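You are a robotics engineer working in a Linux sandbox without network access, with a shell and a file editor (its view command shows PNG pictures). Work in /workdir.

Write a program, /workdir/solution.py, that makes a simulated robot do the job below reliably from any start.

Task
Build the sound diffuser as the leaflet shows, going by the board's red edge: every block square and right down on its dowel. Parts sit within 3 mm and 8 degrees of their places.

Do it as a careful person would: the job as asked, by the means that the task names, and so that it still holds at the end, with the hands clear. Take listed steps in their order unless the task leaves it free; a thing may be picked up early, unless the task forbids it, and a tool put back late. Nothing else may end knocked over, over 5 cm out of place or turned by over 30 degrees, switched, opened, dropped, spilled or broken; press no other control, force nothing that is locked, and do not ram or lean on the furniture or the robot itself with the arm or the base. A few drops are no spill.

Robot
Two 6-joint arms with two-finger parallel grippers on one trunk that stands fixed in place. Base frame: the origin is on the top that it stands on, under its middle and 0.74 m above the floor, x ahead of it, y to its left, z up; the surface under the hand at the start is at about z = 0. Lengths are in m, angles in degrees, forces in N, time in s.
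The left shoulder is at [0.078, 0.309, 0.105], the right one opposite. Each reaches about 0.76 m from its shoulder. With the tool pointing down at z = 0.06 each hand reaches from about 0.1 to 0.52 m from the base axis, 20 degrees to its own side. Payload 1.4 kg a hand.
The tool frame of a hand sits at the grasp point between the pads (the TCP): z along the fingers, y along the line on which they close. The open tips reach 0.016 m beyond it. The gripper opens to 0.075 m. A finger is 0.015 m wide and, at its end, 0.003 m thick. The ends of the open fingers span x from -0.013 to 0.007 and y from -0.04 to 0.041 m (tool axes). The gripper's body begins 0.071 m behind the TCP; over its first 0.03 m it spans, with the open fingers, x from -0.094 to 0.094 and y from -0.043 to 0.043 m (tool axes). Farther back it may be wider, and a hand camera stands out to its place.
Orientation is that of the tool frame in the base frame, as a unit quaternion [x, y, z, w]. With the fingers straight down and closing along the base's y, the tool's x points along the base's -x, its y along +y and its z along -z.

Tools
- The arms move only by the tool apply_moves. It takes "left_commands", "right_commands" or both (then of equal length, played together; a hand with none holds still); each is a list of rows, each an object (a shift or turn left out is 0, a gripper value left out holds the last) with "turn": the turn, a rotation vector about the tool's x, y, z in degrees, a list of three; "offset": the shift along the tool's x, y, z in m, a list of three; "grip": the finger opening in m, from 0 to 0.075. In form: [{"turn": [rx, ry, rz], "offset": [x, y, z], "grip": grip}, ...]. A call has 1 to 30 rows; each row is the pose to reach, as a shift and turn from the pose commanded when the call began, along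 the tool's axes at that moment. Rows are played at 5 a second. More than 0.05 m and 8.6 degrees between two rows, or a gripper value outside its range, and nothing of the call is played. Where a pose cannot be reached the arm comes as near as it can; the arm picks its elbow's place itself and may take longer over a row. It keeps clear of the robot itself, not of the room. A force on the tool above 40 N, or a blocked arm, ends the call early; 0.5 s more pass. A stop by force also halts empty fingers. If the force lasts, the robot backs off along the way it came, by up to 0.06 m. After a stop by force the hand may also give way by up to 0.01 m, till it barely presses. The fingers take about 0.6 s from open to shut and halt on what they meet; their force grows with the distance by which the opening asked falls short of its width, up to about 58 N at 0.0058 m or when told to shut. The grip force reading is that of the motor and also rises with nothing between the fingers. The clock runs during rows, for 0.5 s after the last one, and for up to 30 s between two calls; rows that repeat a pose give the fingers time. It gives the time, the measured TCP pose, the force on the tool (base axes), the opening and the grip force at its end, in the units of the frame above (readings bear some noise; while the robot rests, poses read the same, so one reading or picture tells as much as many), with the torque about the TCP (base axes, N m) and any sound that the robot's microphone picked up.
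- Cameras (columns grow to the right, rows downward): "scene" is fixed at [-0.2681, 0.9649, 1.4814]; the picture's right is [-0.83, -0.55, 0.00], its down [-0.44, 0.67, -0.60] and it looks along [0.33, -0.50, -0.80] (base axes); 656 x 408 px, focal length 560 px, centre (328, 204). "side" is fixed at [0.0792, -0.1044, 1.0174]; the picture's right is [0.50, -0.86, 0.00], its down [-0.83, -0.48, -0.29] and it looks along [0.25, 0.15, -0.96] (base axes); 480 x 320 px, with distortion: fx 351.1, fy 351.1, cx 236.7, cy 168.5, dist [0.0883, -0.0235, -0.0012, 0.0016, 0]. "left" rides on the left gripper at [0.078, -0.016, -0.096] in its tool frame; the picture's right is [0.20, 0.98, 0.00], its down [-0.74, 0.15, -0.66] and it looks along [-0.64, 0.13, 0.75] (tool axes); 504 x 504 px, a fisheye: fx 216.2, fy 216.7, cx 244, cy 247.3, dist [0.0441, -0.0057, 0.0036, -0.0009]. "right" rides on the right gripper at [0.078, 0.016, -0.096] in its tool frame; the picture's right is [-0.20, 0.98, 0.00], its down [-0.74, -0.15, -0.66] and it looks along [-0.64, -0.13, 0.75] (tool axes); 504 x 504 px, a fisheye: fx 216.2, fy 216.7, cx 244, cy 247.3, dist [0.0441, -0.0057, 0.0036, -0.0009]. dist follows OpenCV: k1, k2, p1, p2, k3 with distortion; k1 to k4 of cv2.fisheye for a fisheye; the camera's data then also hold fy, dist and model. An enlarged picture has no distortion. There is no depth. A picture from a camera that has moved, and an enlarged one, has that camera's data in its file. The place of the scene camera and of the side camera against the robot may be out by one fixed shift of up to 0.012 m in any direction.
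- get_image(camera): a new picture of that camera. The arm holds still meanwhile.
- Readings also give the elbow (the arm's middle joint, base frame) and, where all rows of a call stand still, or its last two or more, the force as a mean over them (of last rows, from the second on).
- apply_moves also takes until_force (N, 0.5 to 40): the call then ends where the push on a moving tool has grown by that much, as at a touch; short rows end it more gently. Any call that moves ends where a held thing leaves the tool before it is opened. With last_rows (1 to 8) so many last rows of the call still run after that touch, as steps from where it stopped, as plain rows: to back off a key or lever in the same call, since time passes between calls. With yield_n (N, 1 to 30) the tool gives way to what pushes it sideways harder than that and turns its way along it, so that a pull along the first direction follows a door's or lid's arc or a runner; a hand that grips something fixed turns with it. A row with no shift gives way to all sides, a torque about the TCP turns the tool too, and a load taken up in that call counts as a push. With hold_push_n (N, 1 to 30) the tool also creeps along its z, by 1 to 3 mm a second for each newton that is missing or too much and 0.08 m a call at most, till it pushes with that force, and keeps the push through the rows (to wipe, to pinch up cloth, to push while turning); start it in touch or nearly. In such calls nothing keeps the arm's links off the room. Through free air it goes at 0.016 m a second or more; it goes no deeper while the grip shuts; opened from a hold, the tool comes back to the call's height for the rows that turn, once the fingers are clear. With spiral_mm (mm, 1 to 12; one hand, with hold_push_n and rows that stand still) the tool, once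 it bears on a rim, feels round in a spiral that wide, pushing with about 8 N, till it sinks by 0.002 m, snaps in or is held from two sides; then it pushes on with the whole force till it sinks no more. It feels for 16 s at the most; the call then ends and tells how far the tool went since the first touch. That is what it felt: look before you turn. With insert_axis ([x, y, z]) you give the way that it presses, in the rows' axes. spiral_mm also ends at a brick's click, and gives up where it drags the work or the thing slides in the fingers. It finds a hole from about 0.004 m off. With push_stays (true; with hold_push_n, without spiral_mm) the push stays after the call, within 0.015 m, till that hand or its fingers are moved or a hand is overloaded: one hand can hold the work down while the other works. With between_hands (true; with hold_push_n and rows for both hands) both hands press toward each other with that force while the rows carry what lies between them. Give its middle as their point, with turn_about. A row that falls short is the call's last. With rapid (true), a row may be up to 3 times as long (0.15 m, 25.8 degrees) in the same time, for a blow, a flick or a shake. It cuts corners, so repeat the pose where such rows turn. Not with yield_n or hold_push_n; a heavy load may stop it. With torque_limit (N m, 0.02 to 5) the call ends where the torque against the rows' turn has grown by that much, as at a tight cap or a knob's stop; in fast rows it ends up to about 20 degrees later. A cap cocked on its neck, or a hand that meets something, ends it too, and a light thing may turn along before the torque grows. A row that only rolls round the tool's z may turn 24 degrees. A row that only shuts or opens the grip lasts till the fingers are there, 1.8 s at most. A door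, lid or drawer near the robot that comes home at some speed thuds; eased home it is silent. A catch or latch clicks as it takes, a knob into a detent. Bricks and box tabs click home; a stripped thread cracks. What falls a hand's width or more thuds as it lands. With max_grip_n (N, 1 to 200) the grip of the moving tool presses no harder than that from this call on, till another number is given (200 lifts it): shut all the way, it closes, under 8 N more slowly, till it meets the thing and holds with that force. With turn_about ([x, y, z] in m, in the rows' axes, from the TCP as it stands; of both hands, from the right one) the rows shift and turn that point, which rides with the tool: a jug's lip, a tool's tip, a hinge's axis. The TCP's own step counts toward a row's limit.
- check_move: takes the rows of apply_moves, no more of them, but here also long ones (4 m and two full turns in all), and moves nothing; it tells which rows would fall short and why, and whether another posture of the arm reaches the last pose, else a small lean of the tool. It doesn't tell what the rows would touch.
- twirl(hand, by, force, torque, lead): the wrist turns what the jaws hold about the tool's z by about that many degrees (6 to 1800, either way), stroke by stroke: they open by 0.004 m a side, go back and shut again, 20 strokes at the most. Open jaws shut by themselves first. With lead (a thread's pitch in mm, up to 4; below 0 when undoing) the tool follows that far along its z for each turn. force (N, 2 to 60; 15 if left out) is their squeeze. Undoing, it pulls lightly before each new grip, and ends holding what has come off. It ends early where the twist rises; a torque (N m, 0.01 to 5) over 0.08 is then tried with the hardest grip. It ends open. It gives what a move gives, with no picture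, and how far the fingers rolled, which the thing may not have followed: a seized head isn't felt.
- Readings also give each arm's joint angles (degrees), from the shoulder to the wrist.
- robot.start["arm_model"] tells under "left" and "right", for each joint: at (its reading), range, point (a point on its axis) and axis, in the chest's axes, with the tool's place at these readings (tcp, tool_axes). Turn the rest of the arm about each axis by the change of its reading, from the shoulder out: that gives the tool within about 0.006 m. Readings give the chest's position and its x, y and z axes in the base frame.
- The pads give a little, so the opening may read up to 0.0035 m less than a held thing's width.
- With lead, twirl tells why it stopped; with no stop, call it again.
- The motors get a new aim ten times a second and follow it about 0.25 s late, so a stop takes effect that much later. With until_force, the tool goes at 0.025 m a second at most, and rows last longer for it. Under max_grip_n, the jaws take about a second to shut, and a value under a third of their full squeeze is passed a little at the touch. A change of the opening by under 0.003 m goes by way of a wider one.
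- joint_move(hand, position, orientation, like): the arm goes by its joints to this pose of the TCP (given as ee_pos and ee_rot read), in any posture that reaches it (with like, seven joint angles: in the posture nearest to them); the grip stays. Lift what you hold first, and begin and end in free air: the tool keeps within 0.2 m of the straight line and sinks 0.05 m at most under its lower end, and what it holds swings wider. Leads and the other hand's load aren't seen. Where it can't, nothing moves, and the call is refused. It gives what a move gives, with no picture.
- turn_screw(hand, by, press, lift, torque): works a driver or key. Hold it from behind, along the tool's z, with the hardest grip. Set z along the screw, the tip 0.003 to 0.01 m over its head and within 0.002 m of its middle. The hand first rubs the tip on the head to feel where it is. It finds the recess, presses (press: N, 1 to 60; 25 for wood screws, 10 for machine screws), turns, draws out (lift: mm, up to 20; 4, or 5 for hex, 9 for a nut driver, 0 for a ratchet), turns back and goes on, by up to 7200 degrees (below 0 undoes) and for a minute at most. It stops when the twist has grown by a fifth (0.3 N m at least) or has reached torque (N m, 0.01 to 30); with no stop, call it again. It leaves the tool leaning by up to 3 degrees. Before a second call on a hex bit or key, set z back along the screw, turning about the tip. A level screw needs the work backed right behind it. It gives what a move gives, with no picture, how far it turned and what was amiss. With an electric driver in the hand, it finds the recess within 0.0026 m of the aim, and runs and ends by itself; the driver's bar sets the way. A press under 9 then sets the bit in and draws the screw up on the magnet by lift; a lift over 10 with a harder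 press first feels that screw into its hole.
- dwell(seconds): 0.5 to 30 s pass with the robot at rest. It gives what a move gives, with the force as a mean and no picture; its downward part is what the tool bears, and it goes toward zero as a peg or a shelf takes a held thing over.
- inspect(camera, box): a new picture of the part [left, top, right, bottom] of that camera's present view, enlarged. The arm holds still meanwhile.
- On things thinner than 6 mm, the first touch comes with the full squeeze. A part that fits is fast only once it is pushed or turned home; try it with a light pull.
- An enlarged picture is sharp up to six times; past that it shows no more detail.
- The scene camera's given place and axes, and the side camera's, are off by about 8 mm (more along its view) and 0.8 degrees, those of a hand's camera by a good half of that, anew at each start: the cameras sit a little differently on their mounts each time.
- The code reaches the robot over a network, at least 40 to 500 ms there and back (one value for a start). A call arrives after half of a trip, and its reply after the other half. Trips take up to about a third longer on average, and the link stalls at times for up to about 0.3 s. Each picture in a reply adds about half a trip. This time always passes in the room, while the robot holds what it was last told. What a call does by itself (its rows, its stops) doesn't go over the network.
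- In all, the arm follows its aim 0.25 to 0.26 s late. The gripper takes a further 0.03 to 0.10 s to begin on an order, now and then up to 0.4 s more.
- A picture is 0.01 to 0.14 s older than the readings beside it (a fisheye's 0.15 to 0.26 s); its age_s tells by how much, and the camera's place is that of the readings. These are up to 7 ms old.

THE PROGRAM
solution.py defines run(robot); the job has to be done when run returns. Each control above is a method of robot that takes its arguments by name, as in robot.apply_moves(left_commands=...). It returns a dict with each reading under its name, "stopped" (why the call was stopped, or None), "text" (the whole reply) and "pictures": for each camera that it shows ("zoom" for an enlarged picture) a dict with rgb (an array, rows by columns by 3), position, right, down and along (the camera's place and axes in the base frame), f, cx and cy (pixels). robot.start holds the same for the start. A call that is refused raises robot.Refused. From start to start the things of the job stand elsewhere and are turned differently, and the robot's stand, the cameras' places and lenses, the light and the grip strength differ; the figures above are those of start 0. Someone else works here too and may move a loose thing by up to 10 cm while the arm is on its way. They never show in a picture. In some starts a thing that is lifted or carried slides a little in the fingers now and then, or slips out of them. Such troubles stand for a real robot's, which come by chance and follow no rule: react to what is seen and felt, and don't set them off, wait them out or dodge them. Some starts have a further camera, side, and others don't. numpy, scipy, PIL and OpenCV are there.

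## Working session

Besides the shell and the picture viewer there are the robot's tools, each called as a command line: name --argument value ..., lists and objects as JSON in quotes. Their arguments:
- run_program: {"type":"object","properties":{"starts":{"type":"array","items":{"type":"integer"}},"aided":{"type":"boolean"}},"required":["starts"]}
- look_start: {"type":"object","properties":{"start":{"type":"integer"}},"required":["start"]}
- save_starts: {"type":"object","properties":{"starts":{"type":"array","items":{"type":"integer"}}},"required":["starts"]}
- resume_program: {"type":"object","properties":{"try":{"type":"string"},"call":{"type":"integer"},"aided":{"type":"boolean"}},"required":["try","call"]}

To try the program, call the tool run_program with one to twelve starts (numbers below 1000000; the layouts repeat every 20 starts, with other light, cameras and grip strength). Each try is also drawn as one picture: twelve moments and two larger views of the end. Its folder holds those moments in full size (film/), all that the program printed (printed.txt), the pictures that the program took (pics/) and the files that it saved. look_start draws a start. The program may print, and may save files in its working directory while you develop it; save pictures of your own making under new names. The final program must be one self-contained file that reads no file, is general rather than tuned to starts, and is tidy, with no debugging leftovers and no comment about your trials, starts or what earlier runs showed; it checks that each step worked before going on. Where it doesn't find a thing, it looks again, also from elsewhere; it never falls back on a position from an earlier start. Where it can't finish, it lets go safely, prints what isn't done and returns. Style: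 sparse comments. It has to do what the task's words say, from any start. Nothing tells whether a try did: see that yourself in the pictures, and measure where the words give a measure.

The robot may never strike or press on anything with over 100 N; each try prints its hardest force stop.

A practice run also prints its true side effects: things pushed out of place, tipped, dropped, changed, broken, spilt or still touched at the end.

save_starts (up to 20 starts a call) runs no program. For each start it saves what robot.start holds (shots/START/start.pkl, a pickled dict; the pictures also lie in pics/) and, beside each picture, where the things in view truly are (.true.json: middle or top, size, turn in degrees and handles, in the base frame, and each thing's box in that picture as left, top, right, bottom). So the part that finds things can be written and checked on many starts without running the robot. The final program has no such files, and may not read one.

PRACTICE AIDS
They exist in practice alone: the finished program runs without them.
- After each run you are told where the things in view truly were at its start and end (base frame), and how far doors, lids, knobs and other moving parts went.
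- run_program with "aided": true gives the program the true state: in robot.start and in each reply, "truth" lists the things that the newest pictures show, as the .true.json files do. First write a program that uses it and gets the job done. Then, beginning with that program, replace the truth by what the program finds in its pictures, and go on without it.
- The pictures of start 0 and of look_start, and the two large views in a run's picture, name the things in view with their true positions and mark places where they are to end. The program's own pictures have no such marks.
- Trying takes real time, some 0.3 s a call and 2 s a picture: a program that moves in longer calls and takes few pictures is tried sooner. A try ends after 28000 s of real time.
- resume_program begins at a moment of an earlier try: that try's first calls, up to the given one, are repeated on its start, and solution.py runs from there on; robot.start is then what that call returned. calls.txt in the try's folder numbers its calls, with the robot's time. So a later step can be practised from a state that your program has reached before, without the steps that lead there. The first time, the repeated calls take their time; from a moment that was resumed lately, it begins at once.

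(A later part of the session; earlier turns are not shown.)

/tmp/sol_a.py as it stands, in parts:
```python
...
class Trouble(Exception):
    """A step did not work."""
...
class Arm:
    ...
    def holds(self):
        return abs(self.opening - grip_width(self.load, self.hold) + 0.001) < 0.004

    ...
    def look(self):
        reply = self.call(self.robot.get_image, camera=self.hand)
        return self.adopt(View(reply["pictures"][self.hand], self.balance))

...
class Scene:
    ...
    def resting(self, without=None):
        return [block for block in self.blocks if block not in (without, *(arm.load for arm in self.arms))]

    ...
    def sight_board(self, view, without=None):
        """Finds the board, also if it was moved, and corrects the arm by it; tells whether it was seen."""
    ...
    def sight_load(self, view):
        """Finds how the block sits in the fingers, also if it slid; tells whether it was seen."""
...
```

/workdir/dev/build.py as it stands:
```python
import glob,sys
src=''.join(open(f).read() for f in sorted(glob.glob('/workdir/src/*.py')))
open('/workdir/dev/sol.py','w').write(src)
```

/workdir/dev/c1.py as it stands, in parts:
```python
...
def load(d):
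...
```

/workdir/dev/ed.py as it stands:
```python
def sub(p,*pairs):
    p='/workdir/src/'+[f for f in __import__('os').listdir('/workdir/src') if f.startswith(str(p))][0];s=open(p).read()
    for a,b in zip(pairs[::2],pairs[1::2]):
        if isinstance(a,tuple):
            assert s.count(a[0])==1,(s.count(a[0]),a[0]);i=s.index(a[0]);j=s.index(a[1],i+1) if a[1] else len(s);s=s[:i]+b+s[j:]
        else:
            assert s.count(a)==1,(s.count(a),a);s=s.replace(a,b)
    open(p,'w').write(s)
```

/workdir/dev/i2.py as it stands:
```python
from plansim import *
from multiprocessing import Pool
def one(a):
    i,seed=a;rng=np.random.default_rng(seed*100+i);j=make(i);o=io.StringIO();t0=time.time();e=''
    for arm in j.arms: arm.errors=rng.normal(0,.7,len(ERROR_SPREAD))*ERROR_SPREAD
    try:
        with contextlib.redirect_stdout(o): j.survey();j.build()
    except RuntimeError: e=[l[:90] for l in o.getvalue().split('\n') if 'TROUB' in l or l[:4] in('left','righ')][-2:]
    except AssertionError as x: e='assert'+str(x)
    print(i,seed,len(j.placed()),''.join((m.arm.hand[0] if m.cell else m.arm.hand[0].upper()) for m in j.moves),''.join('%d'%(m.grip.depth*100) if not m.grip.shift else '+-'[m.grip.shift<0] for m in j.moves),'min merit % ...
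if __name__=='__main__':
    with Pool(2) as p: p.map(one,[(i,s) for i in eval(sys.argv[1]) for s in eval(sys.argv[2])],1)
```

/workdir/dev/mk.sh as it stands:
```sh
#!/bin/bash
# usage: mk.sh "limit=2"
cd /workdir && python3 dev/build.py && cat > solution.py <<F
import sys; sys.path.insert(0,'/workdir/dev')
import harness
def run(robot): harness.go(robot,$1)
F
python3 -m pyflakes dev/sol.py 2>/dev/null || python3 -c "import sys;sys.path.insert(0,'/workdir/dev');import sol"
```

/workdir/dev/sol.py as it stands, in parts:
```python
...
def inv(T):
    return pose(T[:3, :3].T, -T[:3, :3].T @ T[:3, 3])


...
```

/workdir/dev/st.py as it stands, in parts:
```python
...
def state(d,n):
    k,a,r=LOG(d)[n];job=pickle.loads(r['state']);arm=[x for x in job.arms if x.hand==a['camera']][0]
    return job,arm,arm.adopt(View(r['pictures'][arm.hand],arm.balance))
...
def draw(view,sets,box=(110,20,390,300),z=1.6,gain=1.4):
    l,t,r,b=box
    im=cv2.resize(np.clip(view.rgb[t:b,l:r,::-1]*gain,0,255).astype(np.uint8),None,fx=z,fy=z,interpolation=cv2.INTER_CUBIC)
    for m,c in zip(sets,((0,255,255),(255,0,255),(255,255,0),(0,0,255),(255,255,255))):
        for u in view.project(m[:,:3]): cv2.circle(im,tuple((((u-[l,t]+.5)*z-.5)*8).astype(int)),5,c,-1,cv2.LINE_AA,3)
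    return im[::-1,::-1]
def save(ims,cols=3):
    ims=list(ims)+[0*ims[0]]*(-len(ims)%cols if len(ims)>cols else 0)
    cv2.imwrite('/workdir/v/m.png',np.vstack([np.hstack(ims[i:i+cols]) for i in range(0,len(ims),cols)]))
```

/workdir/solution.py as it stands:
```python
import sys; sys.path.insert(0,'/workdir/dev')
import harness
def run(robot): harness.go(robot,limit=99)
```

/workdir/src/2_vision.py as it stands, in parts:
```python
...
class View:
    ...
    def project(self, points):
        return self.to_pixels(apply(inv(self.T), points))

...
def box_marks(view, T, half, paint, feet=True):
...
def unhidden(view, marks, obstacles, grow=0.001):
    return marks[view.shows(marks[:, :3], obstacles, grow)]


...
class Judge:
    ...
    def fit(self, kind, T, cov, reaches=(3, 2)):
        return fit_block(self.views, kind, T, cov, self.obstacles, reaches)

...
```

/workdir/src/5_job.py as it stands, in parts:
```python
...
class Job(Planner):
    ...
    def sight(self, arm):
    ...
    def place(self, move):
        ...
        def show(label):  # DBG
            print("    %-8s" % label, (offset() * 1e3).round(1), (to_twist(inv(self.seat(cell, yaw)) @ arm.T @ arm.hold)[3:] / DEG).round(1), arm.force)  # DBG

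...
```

```bash
cd /workdir/dev; cat > i6.py <<'EOF'
from st import *
ims=[]
for a in sys.argv[1:]:
    d,n=a.split(':');job,arm,view=state(d,int(n));job.sight_board(view);job.sight_load(view)
    T=view.T@inv(arm.mount)@arm.hold;c=view.project(T[:3,3]).astype(int);box=(c[0]-60,c[1]-80,c[0]+60,c[1]+110)
    ims+=[draw(view,[],box=box,z=2.6,gain=1.5),draw(view,[unhidden(view,box_marks(view,T,arm.load.half,arm.load.kind),job.resting(),.002)],box=box,z=2.6,gain=2.5)]
save(ims,4)
EOF
python3 i6.py 023_start116:241 023_start116:244; sed -n 1,215p ../src/2_vision.py
```

```text
    board 0.97/303 [ 0.7  1.1  0.2 -0.1  0.1  0. ]
    load 0.81/68 [ 0.3  0.4  1.3 -0.1  0.3 -0. ]
    load again 0.81/68 0.00 [ 0.3  0.4  1.3 -0.1  0.3 -0. ]
    board 0.94/363 [-0.4  0.1 -0.1  0.   0.2 -0.2]
    load 0.55/40 [ 0.   0.   0.  -0.1  0.   0. ]
    load again 0.57/39 0.03 [-0.2 -0.   0.  -0.1  0.3  0. ]
# ---------------------------------------------------------------- pictures

def ramp(x, zero, one):
    return np.clip((x - zero) / (one - zero), 0, 1)


def sample(image, uv):
    flat = np.nan_to_num(uv).reshape(-1, 2).astype(np.float32)
    count = len(flat)
    padded = np.zeros((count // 1024 + 1, 1024, 2), np.float32)
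    padded.reshape(-1, 2)[:count] = flat
    out = cv2.remap(image, padded, None, cv2.INTER_LINEAR, borderMode=cv2.BORDER_CONSTANT)
    return out.reshape(-1, *image.shape[2:])[:count].reshape(*uv.shape[:-1], *image.shape[2:])


class View:
    """A picture with its lens, its pose T, and the mask of pixels that show the room."""

    def __init__(self, picture, balance=(1, 1, 1)):
        self.rgb = picture["rgb"].astype(np.float32)
        self.size = np.array(self.rgb.shape[1::-1])
        self.focal = np.array([picture["f"], picture.get("fy", picture["f"])])
        self.centre = np.array([picture["cx"], picture["cy"]]) - 0.5
        self.lens = picture.get("model")
        self.dist = [float(k) for k in picture.get("dist", ())]
        u, _, vt = np.linalg.svd(np.c_[picture["right"], picture["down"], picture["along"]])
        self.T = pose(u @ vt, picture["position"])
        self.free = np.zeros(self.rgb.shape[:2], np.float32)
        self.free[2:-2, 2:-2] = 1
        if self.lens == "fisheye":
            rows, cols = np.indices(self.free.shape)
            self.free[np.hypot(cols - self.centre[0], rows - self.centre[1]) > 0.49 * self.size[0]] = 0
        self.set_balance(balance)
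        self._ridges = None

    def set_balance(self, balance):
        """Makes a map, 0 to 1, for each paint: black, orange, green, bare wood and red."""
        self.smooth = cv2.GaussianBlur(self.rgb, (0, 0), 1.0) * np.float32(balance) + 4
        r, g, b = np.moveaxis(np.log(self.smooth), 2, 0)
        warm, yellow = r - g, g - b
        level = self.smooth.max(2) / np.percentile(self.smooth.max(2)[self.free > 0], 75)
        # Hue tells little in the dark, and black paint looks grey where it glares.
        lit = 1 / (1 + 22 / self.smooth[..., 1])
        grey = ramp(lit * np.abs(warm - 0.04), 0.22, 0.12) * ramp(lit * np.abs(yellow - 0.05), 0.28, 0.17)
        self.paint = [
            grey * np.maximum(ramp(level, 0.85, 0.5), 0.3),
            ramp(warm, 0.36, 0.48) * ramp(yellow - 0.3 * warm, 0.0, 0.15),
            ramp(-warm, 0.08, 0.2) * ramp(yellow - warm, 0.3, 0.5) * ramp(yellow, 0.03, 0.15),
            ramp(warm, 0.0, 0.08) * ramp(warm, 0.5, 0.38) * ramp(yellow - 0.6 * warm, 0.11, 0.2),
            ramp(warm, 0.45, 0.65) * ramp(yellow - 0.3 * warm, 0.15, 0.0)]

    @property
    def eye(self):
        return self.T[:3, 3]

    def to_pixels(self, X):
        x, y, z, k = X[..., 0], X[..., 1], X[..., 2], self.dist
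        if self.lens == "fisheye":
            r = np.sqrt(x * x + y * y) + 1e-9
            t = np.minimum(np.arctan2(r, z), 1.55)
            s = t * t
            gain = t * (1 + s * (k[0] + s * (k[1] + s * (k[2] + s * k[3])))) / r
        else:
            gain = 1 / np.maximum(z, 1e-4)
            if k:
                s = np.minimum((x * x + y * y) * gain * gain, 2)
                gain = gain * (1 + s * (k[0] + s * k[1]))
        return np.stack([x * gain * float(self.focal[0]) + float(self.centre[0]),
                         y * gain * float(self.focal[1]) + float(self.centre[1])], -1)

    def project(self, points):
        return self.to_pixels(apply(inv(self.T), points))

    def rays(self, uv):
        """Directions in the room of a fisheye's pixels."""
        d = (np.asarray(uv) - self.centre) / self.focal
        angles = np.linspace(0, 1.55, 60)
        radii = (self.to_pixels(np.c_[np.sin(angles), 0 * angles, np.cos(angles)]) - self.centre)[:, 0] / self.focal[0]
        angle = np.interp(norm(d), radii, angles)[..., None]
        return np.concatenate([np.sin(angle) * unit(d), np.cos(angle)], -1) @ self.T[:3, :3].T

    def depth(self, obstacles):
        """How far each pixel sees before it meets the hand or an obstacle."""
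        depth = self.free * 10
        for box in obstacles:
            inside = cv2.fillConvexPoly(np.zeros(depth.shape, np.uint8), self.outline(box.lattice()), 1)
            rows, cols = np.nonzero(cv2.dilate(inside, np.ones((7, 7))))
            reach = box.entry(self.eye, self.rays(np.c_[cols, rows]), 0.001)
            depth[rows, cols] = np.minimum(depth[rows, cols], reach)
        return depth

    def shows(self, points, obstacles=(), grow=0.001):
        seen = sample(self.free, self.project(points)) > 0.9
        for box in obstacles:
            seen &= box.entry(self.eye, points - self.eye, grow) > 1
        return seen

    def outline(self, points):
        """Picture outline of the convex body with these corners."""
        steps = np.linspace(0, 1, 7)[:, None, None, None]
        dense = (points[:, None] * steps + points[None] * (1 - steps)).reshape(-1, 3)
        return cv2.convexHull(np.clip(self.project(dense), -5000, 5000).round().astype(np.int32))

    def slope(self):
        image = np.sqrt(self.smooth + 12)
        return np.sqrt(sum((cv2.Sobel(image, cv2.CV_32F, 1 - d, d, scale=1 / 8) ** 2).sum(2) for d in (0, 1)))

    def ridges(self):
        """Edge strength, 0 to 1, for eight directions of an edge."""
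        if self._ridges is None:
            image = np.sqrt(self.smooth + 12)
            gx, gy = (cv2.Sobel(image, cv2.CV_32F, 1 - d, d, scale=1 / 8) for d in (0, 1))
            xx, xy, yy = (cv2.GaussianBlur(m.sum(2), (0, 0), 0.7) for m in (gx * gx, gx * gy, gy * gy))
            around = cv2.dilate(np.sqrt(xx + yy), np.ones((5, 5)))
            maps = []
            for a in np.arange(8) * np.pi / 8:
                c, s = float(np.cos(a)), float(np.sin(a))
                across = np.sqrt(np.abs(xx * s * s - 2 * xy * s * c + yy * c * c))
                along = np.sqrt(np.abs(xx * c * c + 2 * xy * s * c + yy * s * s))
                maps.append(np.clip(1.25 * (across - along) / (around + 0.07), 0, 1))
            self._ridges = np.array(maps, np.float16)
        return self._ridges

    def edges_near(self, uv, normal, paint, reach):
        """The three likeliest edges across each point, with the given paint behind them: offsets and weights."""
        steps = np.arange(-reach - 3, reach + 3.1, 0.5)
        line = uv[:, None] + normal[:, None] * steps[:, None]
        tangent = (normal[:, ::-1] * [1, -1])[:, None]
        profile = sum(sample(self.rgb, line + t * tangent) for t in (-1.8, -0.6, 0.6, 1.8)) / 4
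        jump = norm(profile[:, 4:] + profile[:, 3:-1] - profile[:, 1:-3] - profile[:, :-4])[:, 3:-3] / 2
        before, here, after = jump[:, :-2], jump[:, 1:-1], jump[:, 2:]
        offset = steps[6:-6] + 0.5 * np.clip((before - after) / (2 * (before - 2 * here + after) - 1e-6), -1, 1)
        behind = np.ones(here.shape)
        for p in set(paint) - {-1}:
            behind[paint == p] = sample(self.paint[p], line[paint == p, 1:-11])
        strength = (here / (3 + 0.06 * profile.mean(2)[:, 6:-6])) ** 2
        weight = strength / (1 + strength) * np.sqrt(here / (here.max(1, keepdims=True) + 1e-6))
        weight *= (here >= before) * (here > after) * (0.1 + 0.9 * behind) * sample(self.free, line[:, 6:-6])
        best = np.argsort(-weight, 1)[:, :3]
        return np.take_along_axis(offset, best, 1), np.take_along_axis(weight, best, 1)


# ---------------------------------------------------------------- fitting models to edges

def edge_marks(view, T, a, b, inward, paint):
    """Marks along an edge, one to a row: place, direction, way into the face (all in the room), paint."""
    a, b = apply(T, [a, b])
    count = int(np.clip(norm(b - a) / norm((a + b) / 2 - view.eye) * view.focal[0] / 4
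                        * norm(np.cross(unit(b - a), unit(a - view.eye))), 2, 40))
    t = 0.05 + 0.9 * (np.arange(count)[:, None] + 0.5) / count
    return np.c_[a + t * (b - a), np.tile(np.r_[unit(b - a), T[:3, :3] @ inward, paint], (count, 1))]


def box_marks(view, T, half, paint, feet=True):
    eye = apply(inv(T), view.eye)
    axes, marks = np.eye(3), [np.zeros((0, 10))]
    for (i, j, k), si, sj in itertools.product(((0, 1, 2), (0, 2, 1), (1, 2, 0)), (-1, 1), (-1, 1)):
        if j == 2 and sj < 0 and not feet:
            continue
        middle = si * half[i] * axes[i] + sj * half[j] * axes[j]
        u, v = si * eye[i] - half[i], sj * eye[j] - half[j]
        pixels = view.focal[0] * np.hypot(u, v) / norm(eye - middle)
        width_i = pixels * (np.arctan2(u, v) - np.arctan2(u, v + 2 * half[j])) if u > 0 else 0
        width_j = pixels * (np.arctan2(v, u) - np.arctan2(v, u + 2 * half[i])) if v > 0 else 0
        if max(width_i, width_j) < 3 or 0.4 < min(width_i, width_j) < 3:
            continue
        inward = -sj * axes[j] if width_i > width_j else -si * axes[i]
        share = 0.5 if min(u, v) > 0 else float(abs(u) > abs(v))
        middle -= CHAMFER * (share * si * axes[i] + (1 - share) * sj * axes[j])
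        marks.append(edge_marks(view, T, middle - half[k] * axes[k], middle + half[k] * axes[k], inward, paint))
    return np.vstack(marks)


def board_marks(view, T, bare_cells):
    x, y, z = BOARD_HALF[0], BOARD_HALF[1], BOARD_TOP
    marks = [edge_marks(view, T, (-x, y, z), (x, y, z), (0, -1, 0), WOOD),
             edge_marks(view, T, (-x, -y, z), (x, -y, z), (0, 1, 0), RED),
             edge_marks(view, T, (-x, STRIP - y, z), (x, STRIP - y, z), (0, -1, 0), RED)]
    for s in (-1, 1):
        marks.append(edge_marks(view, T, (s * x, STRIP - y, z), (s * x, y, z), (-s, 0, 0), WOOD))
        marks.append(edge_marks(view, T, (s * x, -y, z), (s * x, STRIP - y, z), (-s, 0, 0), RED))
    up = T[:3, 2]
    for cell in bare_cells:
        foot = apply(T, CELLS[cell])
        sight = foot - view.eye
        if abs(unit(sight) @ up) < 0.9 and DOWEL_RADIUS * view.focal[0] > 2.5 * norm(sight):
            side = unit(np.cross(sight, up))
            marks += [np.r_[foot + s * DOWEL_RADIUS * side + 0.005 * up, up, -s * side, -1][None] for s in (-1, 1)]
    return np.vstack(marks)


def unhidden(view, marks, obstacles, grow=0.001):
    return marks[view.shows(marks[:, :3], obstacles, grow)]


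class Fit:
    """Moves a model, whose pose T has the covariance cov, till its marks lie on edges in the views."""

    def __init__(self, views, marks_of, T, cov, reaches=(8, 4, 2)):
        prior = np.linalg.inv(cov)
        self.T, self.cov, self.twist, self.support, self.count = T, cov, np.zeros(6), 0.0, 0
        for reach in reaches:
            parts = [self._measure(view, marks_of(view, self.T), reach) for view in views]
            parts = [part for part in parts if part]
            if not parts:
                self.support, self.count = 0.0, 0
                return
            J, offset, weight = (np.concatenate(column) for column in zip(*parts))
            step = np.zeros(6)
            for sigma in np.geomspace(reach * 0.6, max(0.45, reach * 0.15), 8):
                share = weight * np.exp(-0.5 * ((offset - (J @ step)[:, None]) / sigma) ** 2)
                share /= share.sum(1, keepdims=True) + 0.15
                information = J.T @ (J * share.sum(1)[:, None]) + prior
                step = np.linalg.solve(information, J.T @ (share * offset).sum(1) - prior @ self.twist)
            self.T = self.T @ from_twist(step)
```

View /workdir/v/m.png

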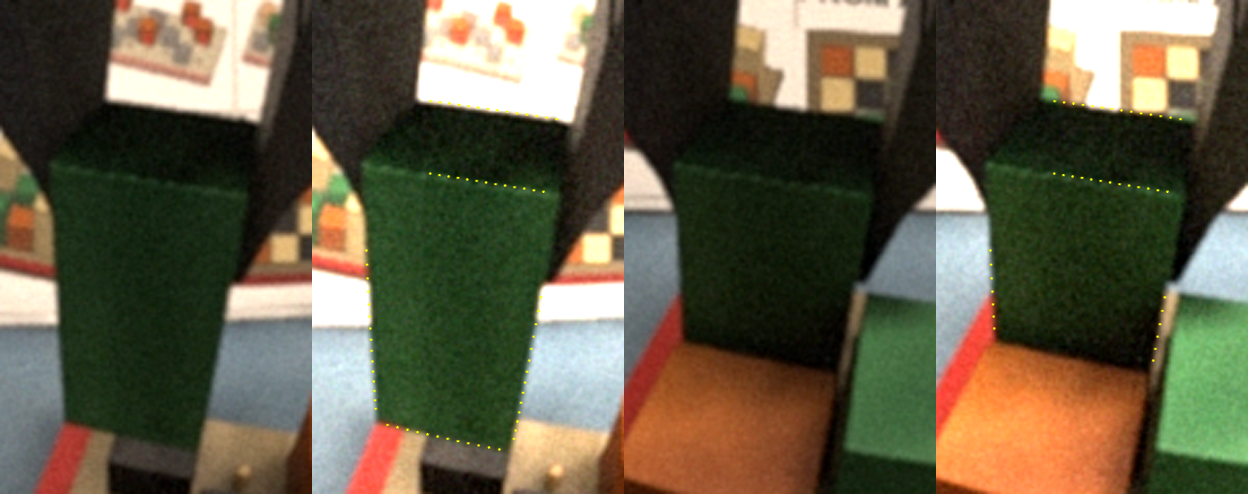

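```bash
cd /workdir/dev; python3 - <<'EOF'
from ed import sub
sub(4,'''        if fit.support > 0.6:
            arm.hold = inv(tool) @ fit.T
        return fit.support > 0.6''','''        if fit.support > 0.45:
            arm.hold = inv(tool) @ fit.T
        return fit.support > 0.45''')
sub(5,('    def sight(self, arm):','    def place('),'''    def sight(self, arm):
        """Looks at the board and the load together, and tells whether the load was made out."""
        if not arm.holds():
            raise Trouble("the block slipped out")
        view = arm.look()
        if not self.sight_board(view):
            raise Trouble("the board is not where it was")
        return self.sight_load(view)

''','''            self.sight(arm)
            show("hover")''','''            if not self.sight(arm):
                raise Trouble("the block is not seen in the fingers")
            show("hover")''')
EOF
sed -n 215,532p ../src/2_vision.py; cat /tmp/i2.txt | awk '{print $1,$2,$3,$8,$11,$12,$13,$14}' | tr '\n' ';'
```

```text
            self.T = self.T @ from_twist(step)
            self.twist = to_twist(inv(T) @ self.T)
            self.cov = np.linalg.inv(information)
            self.count = len(J)
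            self.support = ramp((weight * (np.abs(offset - (J @ step)[:, None]) < 1)).max(1), 0.1, 0.4).mean()

    def _measure(self, view, marks, reach):
        if not len(marks):
            return None
        points = marks[:, :3]
        uv = view.project(points)
        slope = np.stack([view.project(points + 1e-5 * axis) - uv for axis in np.eye(3)], -1) / 1e-5
        normal = unit(np.einsum("nij,nj->ni", slope, marks[:, 3:6]))[:, ::-1] * [1, -1]
        pull = np.einsum("ni,nij->nj", normal, slope)
        outward = np.where((pull * marks[:, 6:9]).sum(1) > 0, -1, 1)[:, None]
        pull = pull * outward @ self.T[:3, :3]
        J = np.c_[pull, np.cross(apply(inv(self.T), points), pull)]
        return (J, *view.edges_near(uv, normal * outward, marks[:, 9].astype(int), reach))


# ---------------------------------------------------------------- searching

def grid(low, high, step, z):
    x, y = np.meshgrid(np.arange(low[0], high[0], step), np.arange(low[1], high[1], step))
    return np.stack([x, y, np.full_like(x, z)], -1)


def find_bare_board(view):
    """Best match of a wooden rectangle with a red long edge: (score, pose)."""
    step = 0.004
    plane = grid((-0.1, -0.7), (0.8, 0.8), step, BOARD_TOP)
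    uv = view.project(plane)
    wood, red = sample(view.paint[WOOD] * view.free, uv), sample(view.paint[RED] * view.free, uv)
    red = cv2.dilate(red, np.ones((3, 3)))
    local = grid((-0.2, -0.2), (0.201, 0.201), step, 0)
    best = (0.0, None)
    for yaw in np.arange(0, 360, 4) * DEG:
        x, y, _ = np.moveaxis(local @ rot_z(yaw), 2, 0)
        out = np.maximum(np.abs(x) - BOARD_HALF[0], np.abs(y) - BOARD_HALF[1])
        strip = (out < 0) & (y < STRIP - BOARD_HALF[1])
        top, rim = (out < 0) & ~strip, (out > 0) & (out < 0.025)
        score = (np.maximum(cv2.filter2D(wood, -1, top / top.sum() - 0.7 * rim / rim.sum()), 0)
                 * cv2.filter2D(red, -1, strip / strip.sum()))
        if score.max() > best[0]:
            best = (float(score.max()), pose(rot_z(yaw), plane.reshape(-1, 3)[score.argmax()] * [1, 1, 0]))
    return best


def fit_bare_board(view, T, cov, reaches):
    return Fit([view], lambda v, P: unhidden(v, board_marks(v, P, CELLS), ()), T, cov, reaches)


def moved_poses(view, T, marks, count=6):
    """The shifts and turns on the table of a model at T that best fit the paint beside its marks."""
    marks = marks[marks[:, 9] >= 0]
    marks = marks[::len(marks) // 120 + 1]
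    tried = poses([rot_z(a * DEG) @ T[:3, :3] for a in range(-33, 34, 3)],
                  T[:3, 3] + grid((-0.12, -0.12), (0.121, 0.121), 0.005, 0).reshape(-1, 3))
    seen = (inv(view.T) @ tried).astype(np.float32)
    score = np.zeros(len(tried))
    for paint, (step, weight) in itertools.product(set(marks[:, 9]), ((0.005, 1.0), (-0.005, -0.6))):
        own = marks[marks[:, 9] == paint]
        points = apply(inv(T), own[:, :3] + step * own[:, 6:9]).astype(np.float32)
        uv = view.to_pixels(points @ seen[:, :3, :3].transpose(0, 2, 1) + seen[:, None, :3, 3])
        score += weight * sample((view.paint[int(paint)] - 0.4) * view.free, uv).sum(1) / np.sqrt(len(own))
    return tried[np.argsort(-score)[:count]]


def pose_evidence(view, depth, kind, tried):
    """For a block at each pose: sums of edge match, edge weight, paint match and paint weight."""
    half, axes = block_half(kind), np.eye(3)
    seen = (inv(view.T) @ tried).astype(np.float32)
    turns, middles = seen[:, :3, :3], seen[:, :3, 3]
    eye = -np.einsum("nij,ni->nj", turns, middles)
    ridges, total = view.ridges(), np.zeros((4, len(tried)))

    def pixels(chosen, points):
        X = np.tensordot(turns[chosen], np.float32(points), (2, 1)).transpose(0, 2, 1) + middles[chosen, None]
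        uv = view.to_pixels(X)
        cols, rows = np.moveaxis(np.clip(uv + 0.5, 0, view.size - 1).astype(np.int32), 2, 0)
        return uv, rows, cols, norm(X) < depth[rows, cols]

    along = np.array([-0.75, -0.25, 0.25, 0.75])[:, None]
    for (i, j, k), si, sj in itertools.product(((0, 1, 2), (0, 2, 1), (1, 2, 0)), (-1, 1), (-1, 1)):
        chosen = (si * eye[:, i] > half[i]) | (sj * eye[:, j] > half[j])
        middle = si * half[i] * axes[i] + sj * half[j] * axes[j]
        uv, rows, cols, shown = pixels(chosen, middle + along * half[k] * axes[k])
        run = uv[:, -1] - uv[:, 0]
        way = np.round(np.arctan2(run[:, 1], run[:, 0]) * 8 / np.pi).astype(int) % 8
        at_foot = tried[chosen, 2, :3] @ middle < -0.01
        weight = shown * (np.minimum(norm(run) / 20, 1) * np.where(at_foot, 0.5, 1))[:, None]
        total[:2, chosen] += (ridges[way[:, None], rows, cols] * weight).sum(1), weight.sum(1)
    for (i, j, k), s in itertools.product(((0, 1, 2), (1, 2, 0), (2, 0, 1)), (-1, 1)):
        facing = (s * eye[:, i] - half[i]) / norm(eye)
        chosen = facing > 0.15
        spots = ((0, 0), (-0.7, -0.7), (-0.7, 0.7), (0.7, -0.7), (0.7, 0.7))
        _, rows, cols, shown = pixels(chosen, [half * (s * axes[i] + a * axes[j] + b * axes[k]) for a, b in spots])
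        weight = shown * (facing[chosen] / norm(eye[chosen]))[:, None]
        total[2:, chosen] += (view.paint[kind][rows, cols] * weight).sum(1), weight.sum(1)
    return total


class Judge:
    """Scores poses of a block, 0 to 1, by the edges and the paint in some views."""

    def __init__(self, views, obstacles):
        self.obstacles = obstacles
        self.depths = {view: view.depth(obstacles) for view in views}
        self.views = views

    def scores(self, kind, tried):
        edge, edge_weight, paint, paint_weight = sum(pose_evidence(v, self.depths[v], kind, tried) for v in self.views)
        return edge / (edge_weight + 3) * np.sqrt(paint / (paint_weight + 1))

    def best(self, kind, tried):
        scores = self.scores(kind, tried)
        return float(scores.max()), tried[scores.argmax()]

    def fit(self, kind, T, cov, reaches=(3, 2)):
        return fit_block(self.views, kind, T, cov, self.obstacles, reaches)

    def standing(self, kind, middle, radius):
        """The best upright block within the radius of a point: (score, fit)."""
        places = middle + grid((-radius, -radius), (radius + 1e-4, radius + 1e-4), 0.003, 0).reshape(-1, 3)
        _, T = self.best(kind, poses([rot_z(a * DEG) for a in range(0, 90, 9)], places))
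        turns = [T[:3, :3] @ rot_z(a * DEG) for a in (-6, -3, 0, 3, 6)]
        score, T = self.best(kind, poses(turns, Box(T, (0.0024, 0.0024, 0.0036)).lattice((5, 5, 5))))
        return score, self.fit(kind, T, spread(2, (0.4, 0.4, 4)))

    def anyhow(self, kind, point, radius):
        """The best block, turned any way, within the radius of a point: (score, fit), if there is its paint."""
        step = 0.005
        space = np.array([grid(point - radius, point + radius, step, z) for z in np.arange(0.005, 0.2, step)])
        paint, weight = 0, 0.2
        for view in self.views:
            uv = view.project(space)
            shown = norm(space - view.eye) < sample(self.depths[view], uv)
            paint, weight = paint + shown * sample(view.paint[kind], uv), weight + shown
        fill = uniform_filter(paint / weight * (weight > 2), 5) * (space[..., 2] > 0.012)
        if fill.max() < 0.35:
            return 0.0, None
        rng, count = np.random.default_rng(0), 40000
        chance = np.exp(14 * fill.ravel()) * (fill.ravel() > 0.6 * fill.max())
        tried = poses([np.eye(3)], space.reshape(-1, 3)[rng.choice(fill.size, count, p=chance / chance.sum())])
        angles = rng.uniform(0, 360, (count, 3))
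        angles[::2, 1:] = rng.choice((0, 90, 90), (count // 2, 2))
        tried[:, :3, :3] = Rotation.from_euler("ZYZ", angles, degrees=True).as_matrix()
        scores = self.scores(kind, tried)
        for kept, size in zip(np.geomspace(400, 10, 10).astype(int), np.geomspace(1, 0.12, 10)):
            moves = poses([np.eye(3)], rng.normal(0, 0.003 * size, (30, 3)))
            moves[:, :3, :3] = Rotation.from_rotvec(rng.normal(0, 8 * DEG * size, (30, 3))).as_matrix()
            moves[0] = np.eye(4)
            family = tried[np.argsort(-scores)[:kept], None] @ moves
            scores = self.scores(kind, family.reshape(-1, 4, 4)).reshape(kept, -1)
            scores *= family[..., 2, 3] - np.abs(family[..., 2, :3]) @ block_half(kind) > -0.006
            tried, scores = family[np.arange(kept), scores.argmax(1)], scores.max(1)
        return float(scores.max()), self.fit(kind, tried[scores.argmax()], spread(2, 3))


def fit_block(views, kind, T, cov, obstacles, reaches=(6, 3, 2)):
    def marks(view, P):
        return unhidden(view, box_marks(view, P, block_half(kind), kind), obstacles, 0.002)

    return Fit(views, marks, T, cov, reaches)


def hole_at_top(views, block, obstacles):
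    """Above 0 where the block's ends, as far as they are seen, tell that the hole is at its +z end."""
    circle = np.array([rot_z(a)[:, 0] for a in np.arange(16) * np.pi / 8])
    vote = 0.0
    for view, end in itertools.product(views, (-1, 1)):
        middles = grid((-0.003, -0.003), (0.0031, 0.0031), 0.001, end * block.half[2]).reshape(-1, 1, 3)
        inner, outer = (apply(block.T, middles + circle * radius) for radius in (0.0025, 0.007))
        sight = view.eye - inner.mean((0, 1))
        facing = end * unit(sight) @ block.T[:3, 2]
        if facing > 0.38 and view.shows(outer.reshape(-1, 3), obstacles).all():
            dark, light = (np.log(sample(view.smooth, view.project(ring)).sum(-1)) for ring in (inner, outer))
            step = np.percentile(light - dark, 25, axis=1).max()
            print("    hole", end, round(step, 2), round(facing, 2), round(norm(sight), 2))  # DBG
            vote += end * np.clip(step / (0.09 + 0.2 * abs(block.T[2, 2])) - 1, -1, 2) * facing * 0.15 / norm(sight)
    return vote


def nearest_views(views, point, obstacles, count):
    probes = point + grid((-0.012, -0.012), (0.013, 0.013), 0.012, 0).reshape(-1, 3)
    worth = [view.shows(probes, obstacles).mean() * -unit(point - view.eye)[2] / norm(point - view.eye)
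             for view in views]
    return [views[i] for i in np.argsort(worth)[::-1][:count] if worth[i] > 0.4]


def standing_candidates(views, kind, low, high):
    """Places where the paint in the views fits an upright block of this kind, best first."""
    step, fill, weight = 0.005, 0, 1e-3
    for view in views:
        for share, z in ((1.0, HEIGHTS[kind]), (0.5, HEIGHTS[kind] / 2), (0.5, 0.008)):
            plane = grid(low, high, step, z)
            uv = view.project(plane)
            w = share * sample(view.free, uv) * ramp(norm(plane - view.eye), 0.65, 0.3) ** 2
            fill, weight = fill + w * sample(view.paint[kind], uv), weight + w
    fill = cv2.blur(fill / (weight + 0.05), (7, 7))
    places = []
    while fill.max() > 0.4 and len(places) < 40:
        row, col = np.unravel_index(fill.argmax(), fill.shape)
        places.append(plane[row, col, :2])
        cv2.circle(fill, (int(col), int(row)), 6, 0, -1)
    return places


def clutter(views, blocks, board, low, high):
    """Points on the table where the views show edges, as of a tray's rim, or that they do not show."""
    plane = grid(low, high, 0.003, 0.005)
    edges, weight = 0, 1e-6
    for view in views:
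        slope, uv, distance = view.slope(), view.project(plane), norm(plane - view.eye)
        sharp = slope > max(0.22, 3 * np.median(slope[view.free > 0]))
        w = (distance < sample(view.depth(blocks + [board]), uv)) * ramp(distance, 0.6, 0.25) ** 2
        edges, weight = edges + w * sample(cv2.dilate(np.float32(sharp), np.ones((3, 3))), uv), weight + w
    points = plane[(edges > 0.5 * weight) | (weight < 0.02)]
    between = [Post((a.middle + b.middle) / 2, 0.018, 0.1) for a, b in itertools.combinations(blocks, 2)
               if norm((a.middle - b.middle)[:2]) < 0.115]
    points = points[np.min([thing.distance(points) for thing in blocks + between + [board]], 0) > 0.012]
    return np.vstack([points, points + [0, 0, 0.005]])


# ---------------------------------------------------------------- the leaflet

def sheet_boxes(view):
    """Picture boxes round the large patches of white paper, largest first."""
    level = view.smooth.min(2) * (view.smooth[..., 0] > 0.95 * view.smooth[..., 2]) * view.free
    white = (level > 0.72 * np.percentile(level, 99)) & (level > 0.7 * view.smooth.max(2))
    white = cv2.morphologyEx(white.astype(np.uint8), cv2.MORPH_CLOSE, np.ones((5, 5)))
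    stats = cv2.connectedComponentsWithStats(white)[2][1:]
    return [(x, y, x + w, y + h) for x, y, w, h, area in stats[np.argsort(-stats[:, 4])[:2]] if area > 1500]


def tiles(view, threshold):
    """Even-coloured parallelograms in a picture: their middles and their two sides."""
    even = cv2.morphologyEx((view.slope() < threshold).astype(np.uint8), cv2.MORPH_OPEN, np.ones((3, 3)))
    found = []
    for contour in cv2.findContours(even, cv2.RETR_LIST, cv2.CHAIN_APPROX_NONE)[0]:
        area = -cv2.contourArea(contour, True)
        hull = cv2.convexHull(contour)
        quad = cv2.approxPolyDP(hull, 0.06 * cv2.arcLength(hull, True), True)[:, 0].astype(float)
        if 40 < area < 8000 and len(quad) == 4 and area > 0.8 * cv2.contourArea(hull):
            m = cv2.moments(hull)
            sides = np.array([quad[1] - quad[0] + quad[2] - quad[3], quad[3] - quad[0] + quad[2] - quad[1]]) / 2
            sides *= np.sqrt(area / max(abs(np.linalg.det(sides)), 1))
            found.append((np.array([m["m10"], m["m01"]]) / m["m00"], sides + 6 * unit(sides)))
    return found


def map_points(H, points):
    return cv2.perspectiveTransform(np.float64(points).reshape(1, -1, 2), H)[0]


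def grow_lattice(middles, seed, sides):
    """Homography from (column, row) of a six by three lattice of tiles to the picture."""
    H = np.vstack([np.c_[sides.T, seed], [0, 0, 1]])
    for radius in (1, 2, 3, 5, 6):
        if H is None or abs(np.linalg.det(H)) < 1e-6:
            return None
        place = map_points(np.linalg.inv(H), middles)
        index = place.round()
        on = (np.abs(place - index).max(1) < (0.3 if radius < 3 else 0.17)) & (np.abs(index).max(1) <= radius)
        if on.sum() < 4 or np.ptp(index[on], axis=0).min() < 1:
            return None
        if on.sum() < 12:
            H = np.vstack([np.linalg.lstsq(np.c_[index[on], np.ones(on.sum())], middles[on], rcond=None)[0].T,
                           [0, 0, 1]])
        else:
            H = cv2.findHomography(index[on], middles[on])[0]
    index = index[on] - index[on].min(0)
    if len(index) < 15 or sorted(index.max(0)) != [2, 5]:
        return None
    return cv2.findHomography(index[:, ::1 if index[:, 0].max() == 5 else -1].copy(), middles[on])[0]


def read_plan(view):
    """The leaflet's view from above: kinds by cell, rows counted from the red edge, and its homography."""
    patch = grid((-0.25, -0.25), (0.26, 0.26), 0.125, 0).reshape(-1, 3)[:, :2]
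    margin = grid((0, -1.6), (5, -0.6), 0.05, 0).reshape(-1, 3)[:, :2]
    flip_rows, flip_columns = np.array([[1, 0, 0], [0, -1, 2], [0, 0, 1]]), np.array([[-1, 0, 5], [0, 1, 0], [0, 0, 1]])
    for threshold in (0.2, 0.3, 0.13, 0.4):
        found = tiles(view, threshold)
        middles = np.array([middle for middle, _ in found])
        for seed, sides in found:
            H = grow_lattice(middles, seed, sides)
            if H is None:
                continue
            red = [sample(view.paint[RED], map_points(G, margin)).mean() for G in (H, H @ flip_rows)]
            if max(red) < 0.05 or min(red) > 0.3 * max(red):
                continue
            H = H @ flip_rows if red[1] > red[0] else H
            o, x, y = map_points(H, [(0, 0), (1, 0), (0, 1)])
            H = H @ flip_columns if np.linalg.det([x - o, y - o]) > 0 else H
            colours = {cell: np.median(sample(view.smooth, map_points(H, patch + cell)), 0) for cell in CELLS}
            brightest = max(colour[0] for colour in colours.values())
            plan = {}
            for cell, (r, g, b) in colours.items():
                plan[cell] = (LONG if g > 1.2 * r else MEDIUM if r > 1.42 * g
                              else TALL if r > 0.6 * brightest else SHORT)
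            if len(set(plan.values())) == 4:
                return plan, H
    return None, None


def leaflet_box(view, H):
    """Where the leaflet stands, from the plan on it."""
    cells = np.array(list(CELLS), float)
    K = np.array([[view.focal[0], 0, view.centre[0]], [0, view.focal[1], view.centre[1]], [0, 0, 1]])
    _, turns, shifts, _ = cv2.solvePnPGeneric(np.c_[cells * PLAN_CELL, np.zeros(len(cells))], map_points(H, cells), K,
                                              None, flags=cv2.SOLVEPNP_IPPE)
    T = min((view.T @ from_twist(np.r_[shift.ravel(), turn.ravel()]) for turn, shift in zip(turns, shifts)),
            key=lambda P: norm(view.project(apply(P, np.c_[cells * PLAN_CELL, np.zeros(len(cells))]))
                               - map_points(H, cells)).mean() + abs(P[2, 0]))
    return Box(T @ pose(p=(-0.079, 0.105, -0.03)), (0.23, 0.17, 0.036))


0 0 18 0.60    ;0 1 18 0.63    ;0 2 18 0.59    ;0 3 18 0.61    ;0 4 18 0.63    ;1 0 18 0.59    ;1 1 18 0.63    ;
```

```bash
ps aux | grep i2.py | head -4; sleep 540; cat /tmp/i2.txt | awk '{print $1,$2,$3,$8,$10,$11,$12,$13,$14}' | tr '\n' ';'
```

```text
agent    26558  0.0  0.0   4320  2672 ?        S    05:51   0:00 grep i2.py
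0 0 18 0.60 34    ;0 1 18 0.63 35    ;0 2 18 0.59 41    ;0 3 18 0.61 49    ;0 4 18 0.63 36    ;1 0 18 0.59 35    ;1 1 18 0.63 31    ;1 2 18 0.59 30    ;1 3 18 0.59 28    ;1 4 18 0.59 28    ;2 0 18 0.63 29    ;2 1 18 0.71 30    ;2 2 18 0.63 30    ;2 3 18 0.63 31    ;2 4 18 0.63 31    ;3 0 18 0.71 41    ;3 1 18 0.65 39    ;3 2 18 0.65 37    ;3 3 18 0.65 37    ;3 4 18 0.65 37    ;4 0 18 0.47 37    ;4 1 18 0.45 43    ;4 2 18 0.50 38    ;4 3 18 0.52 39    ;4 4 18 0.46 38    ;5 0 18 0.57 33    ;5 1 18 0.57 34    ;5 2 18 0.57 38    ;5 3 18 0.57 34    ;5 4 18 0.57 37    ;6 0 18 0.63 32    ;6 1 18 0.63 31    ;6 2 18 0.63 33    ;6 3 18 0.63 31    ;6 4 18 0.69 31    ;7 0 18 0.45 30    ;7 1 18 0.67 32    ;7 2 18 0.68 33    ;7 3 18 0.57 33    ;
```

```bash
cd /workdir; dev/mk.sh "limit=99"; df -h /workdir | tail -1; du -sh runs
```

```text
/dev/vda        252G   16G   66G  20% /
14G	runs
```

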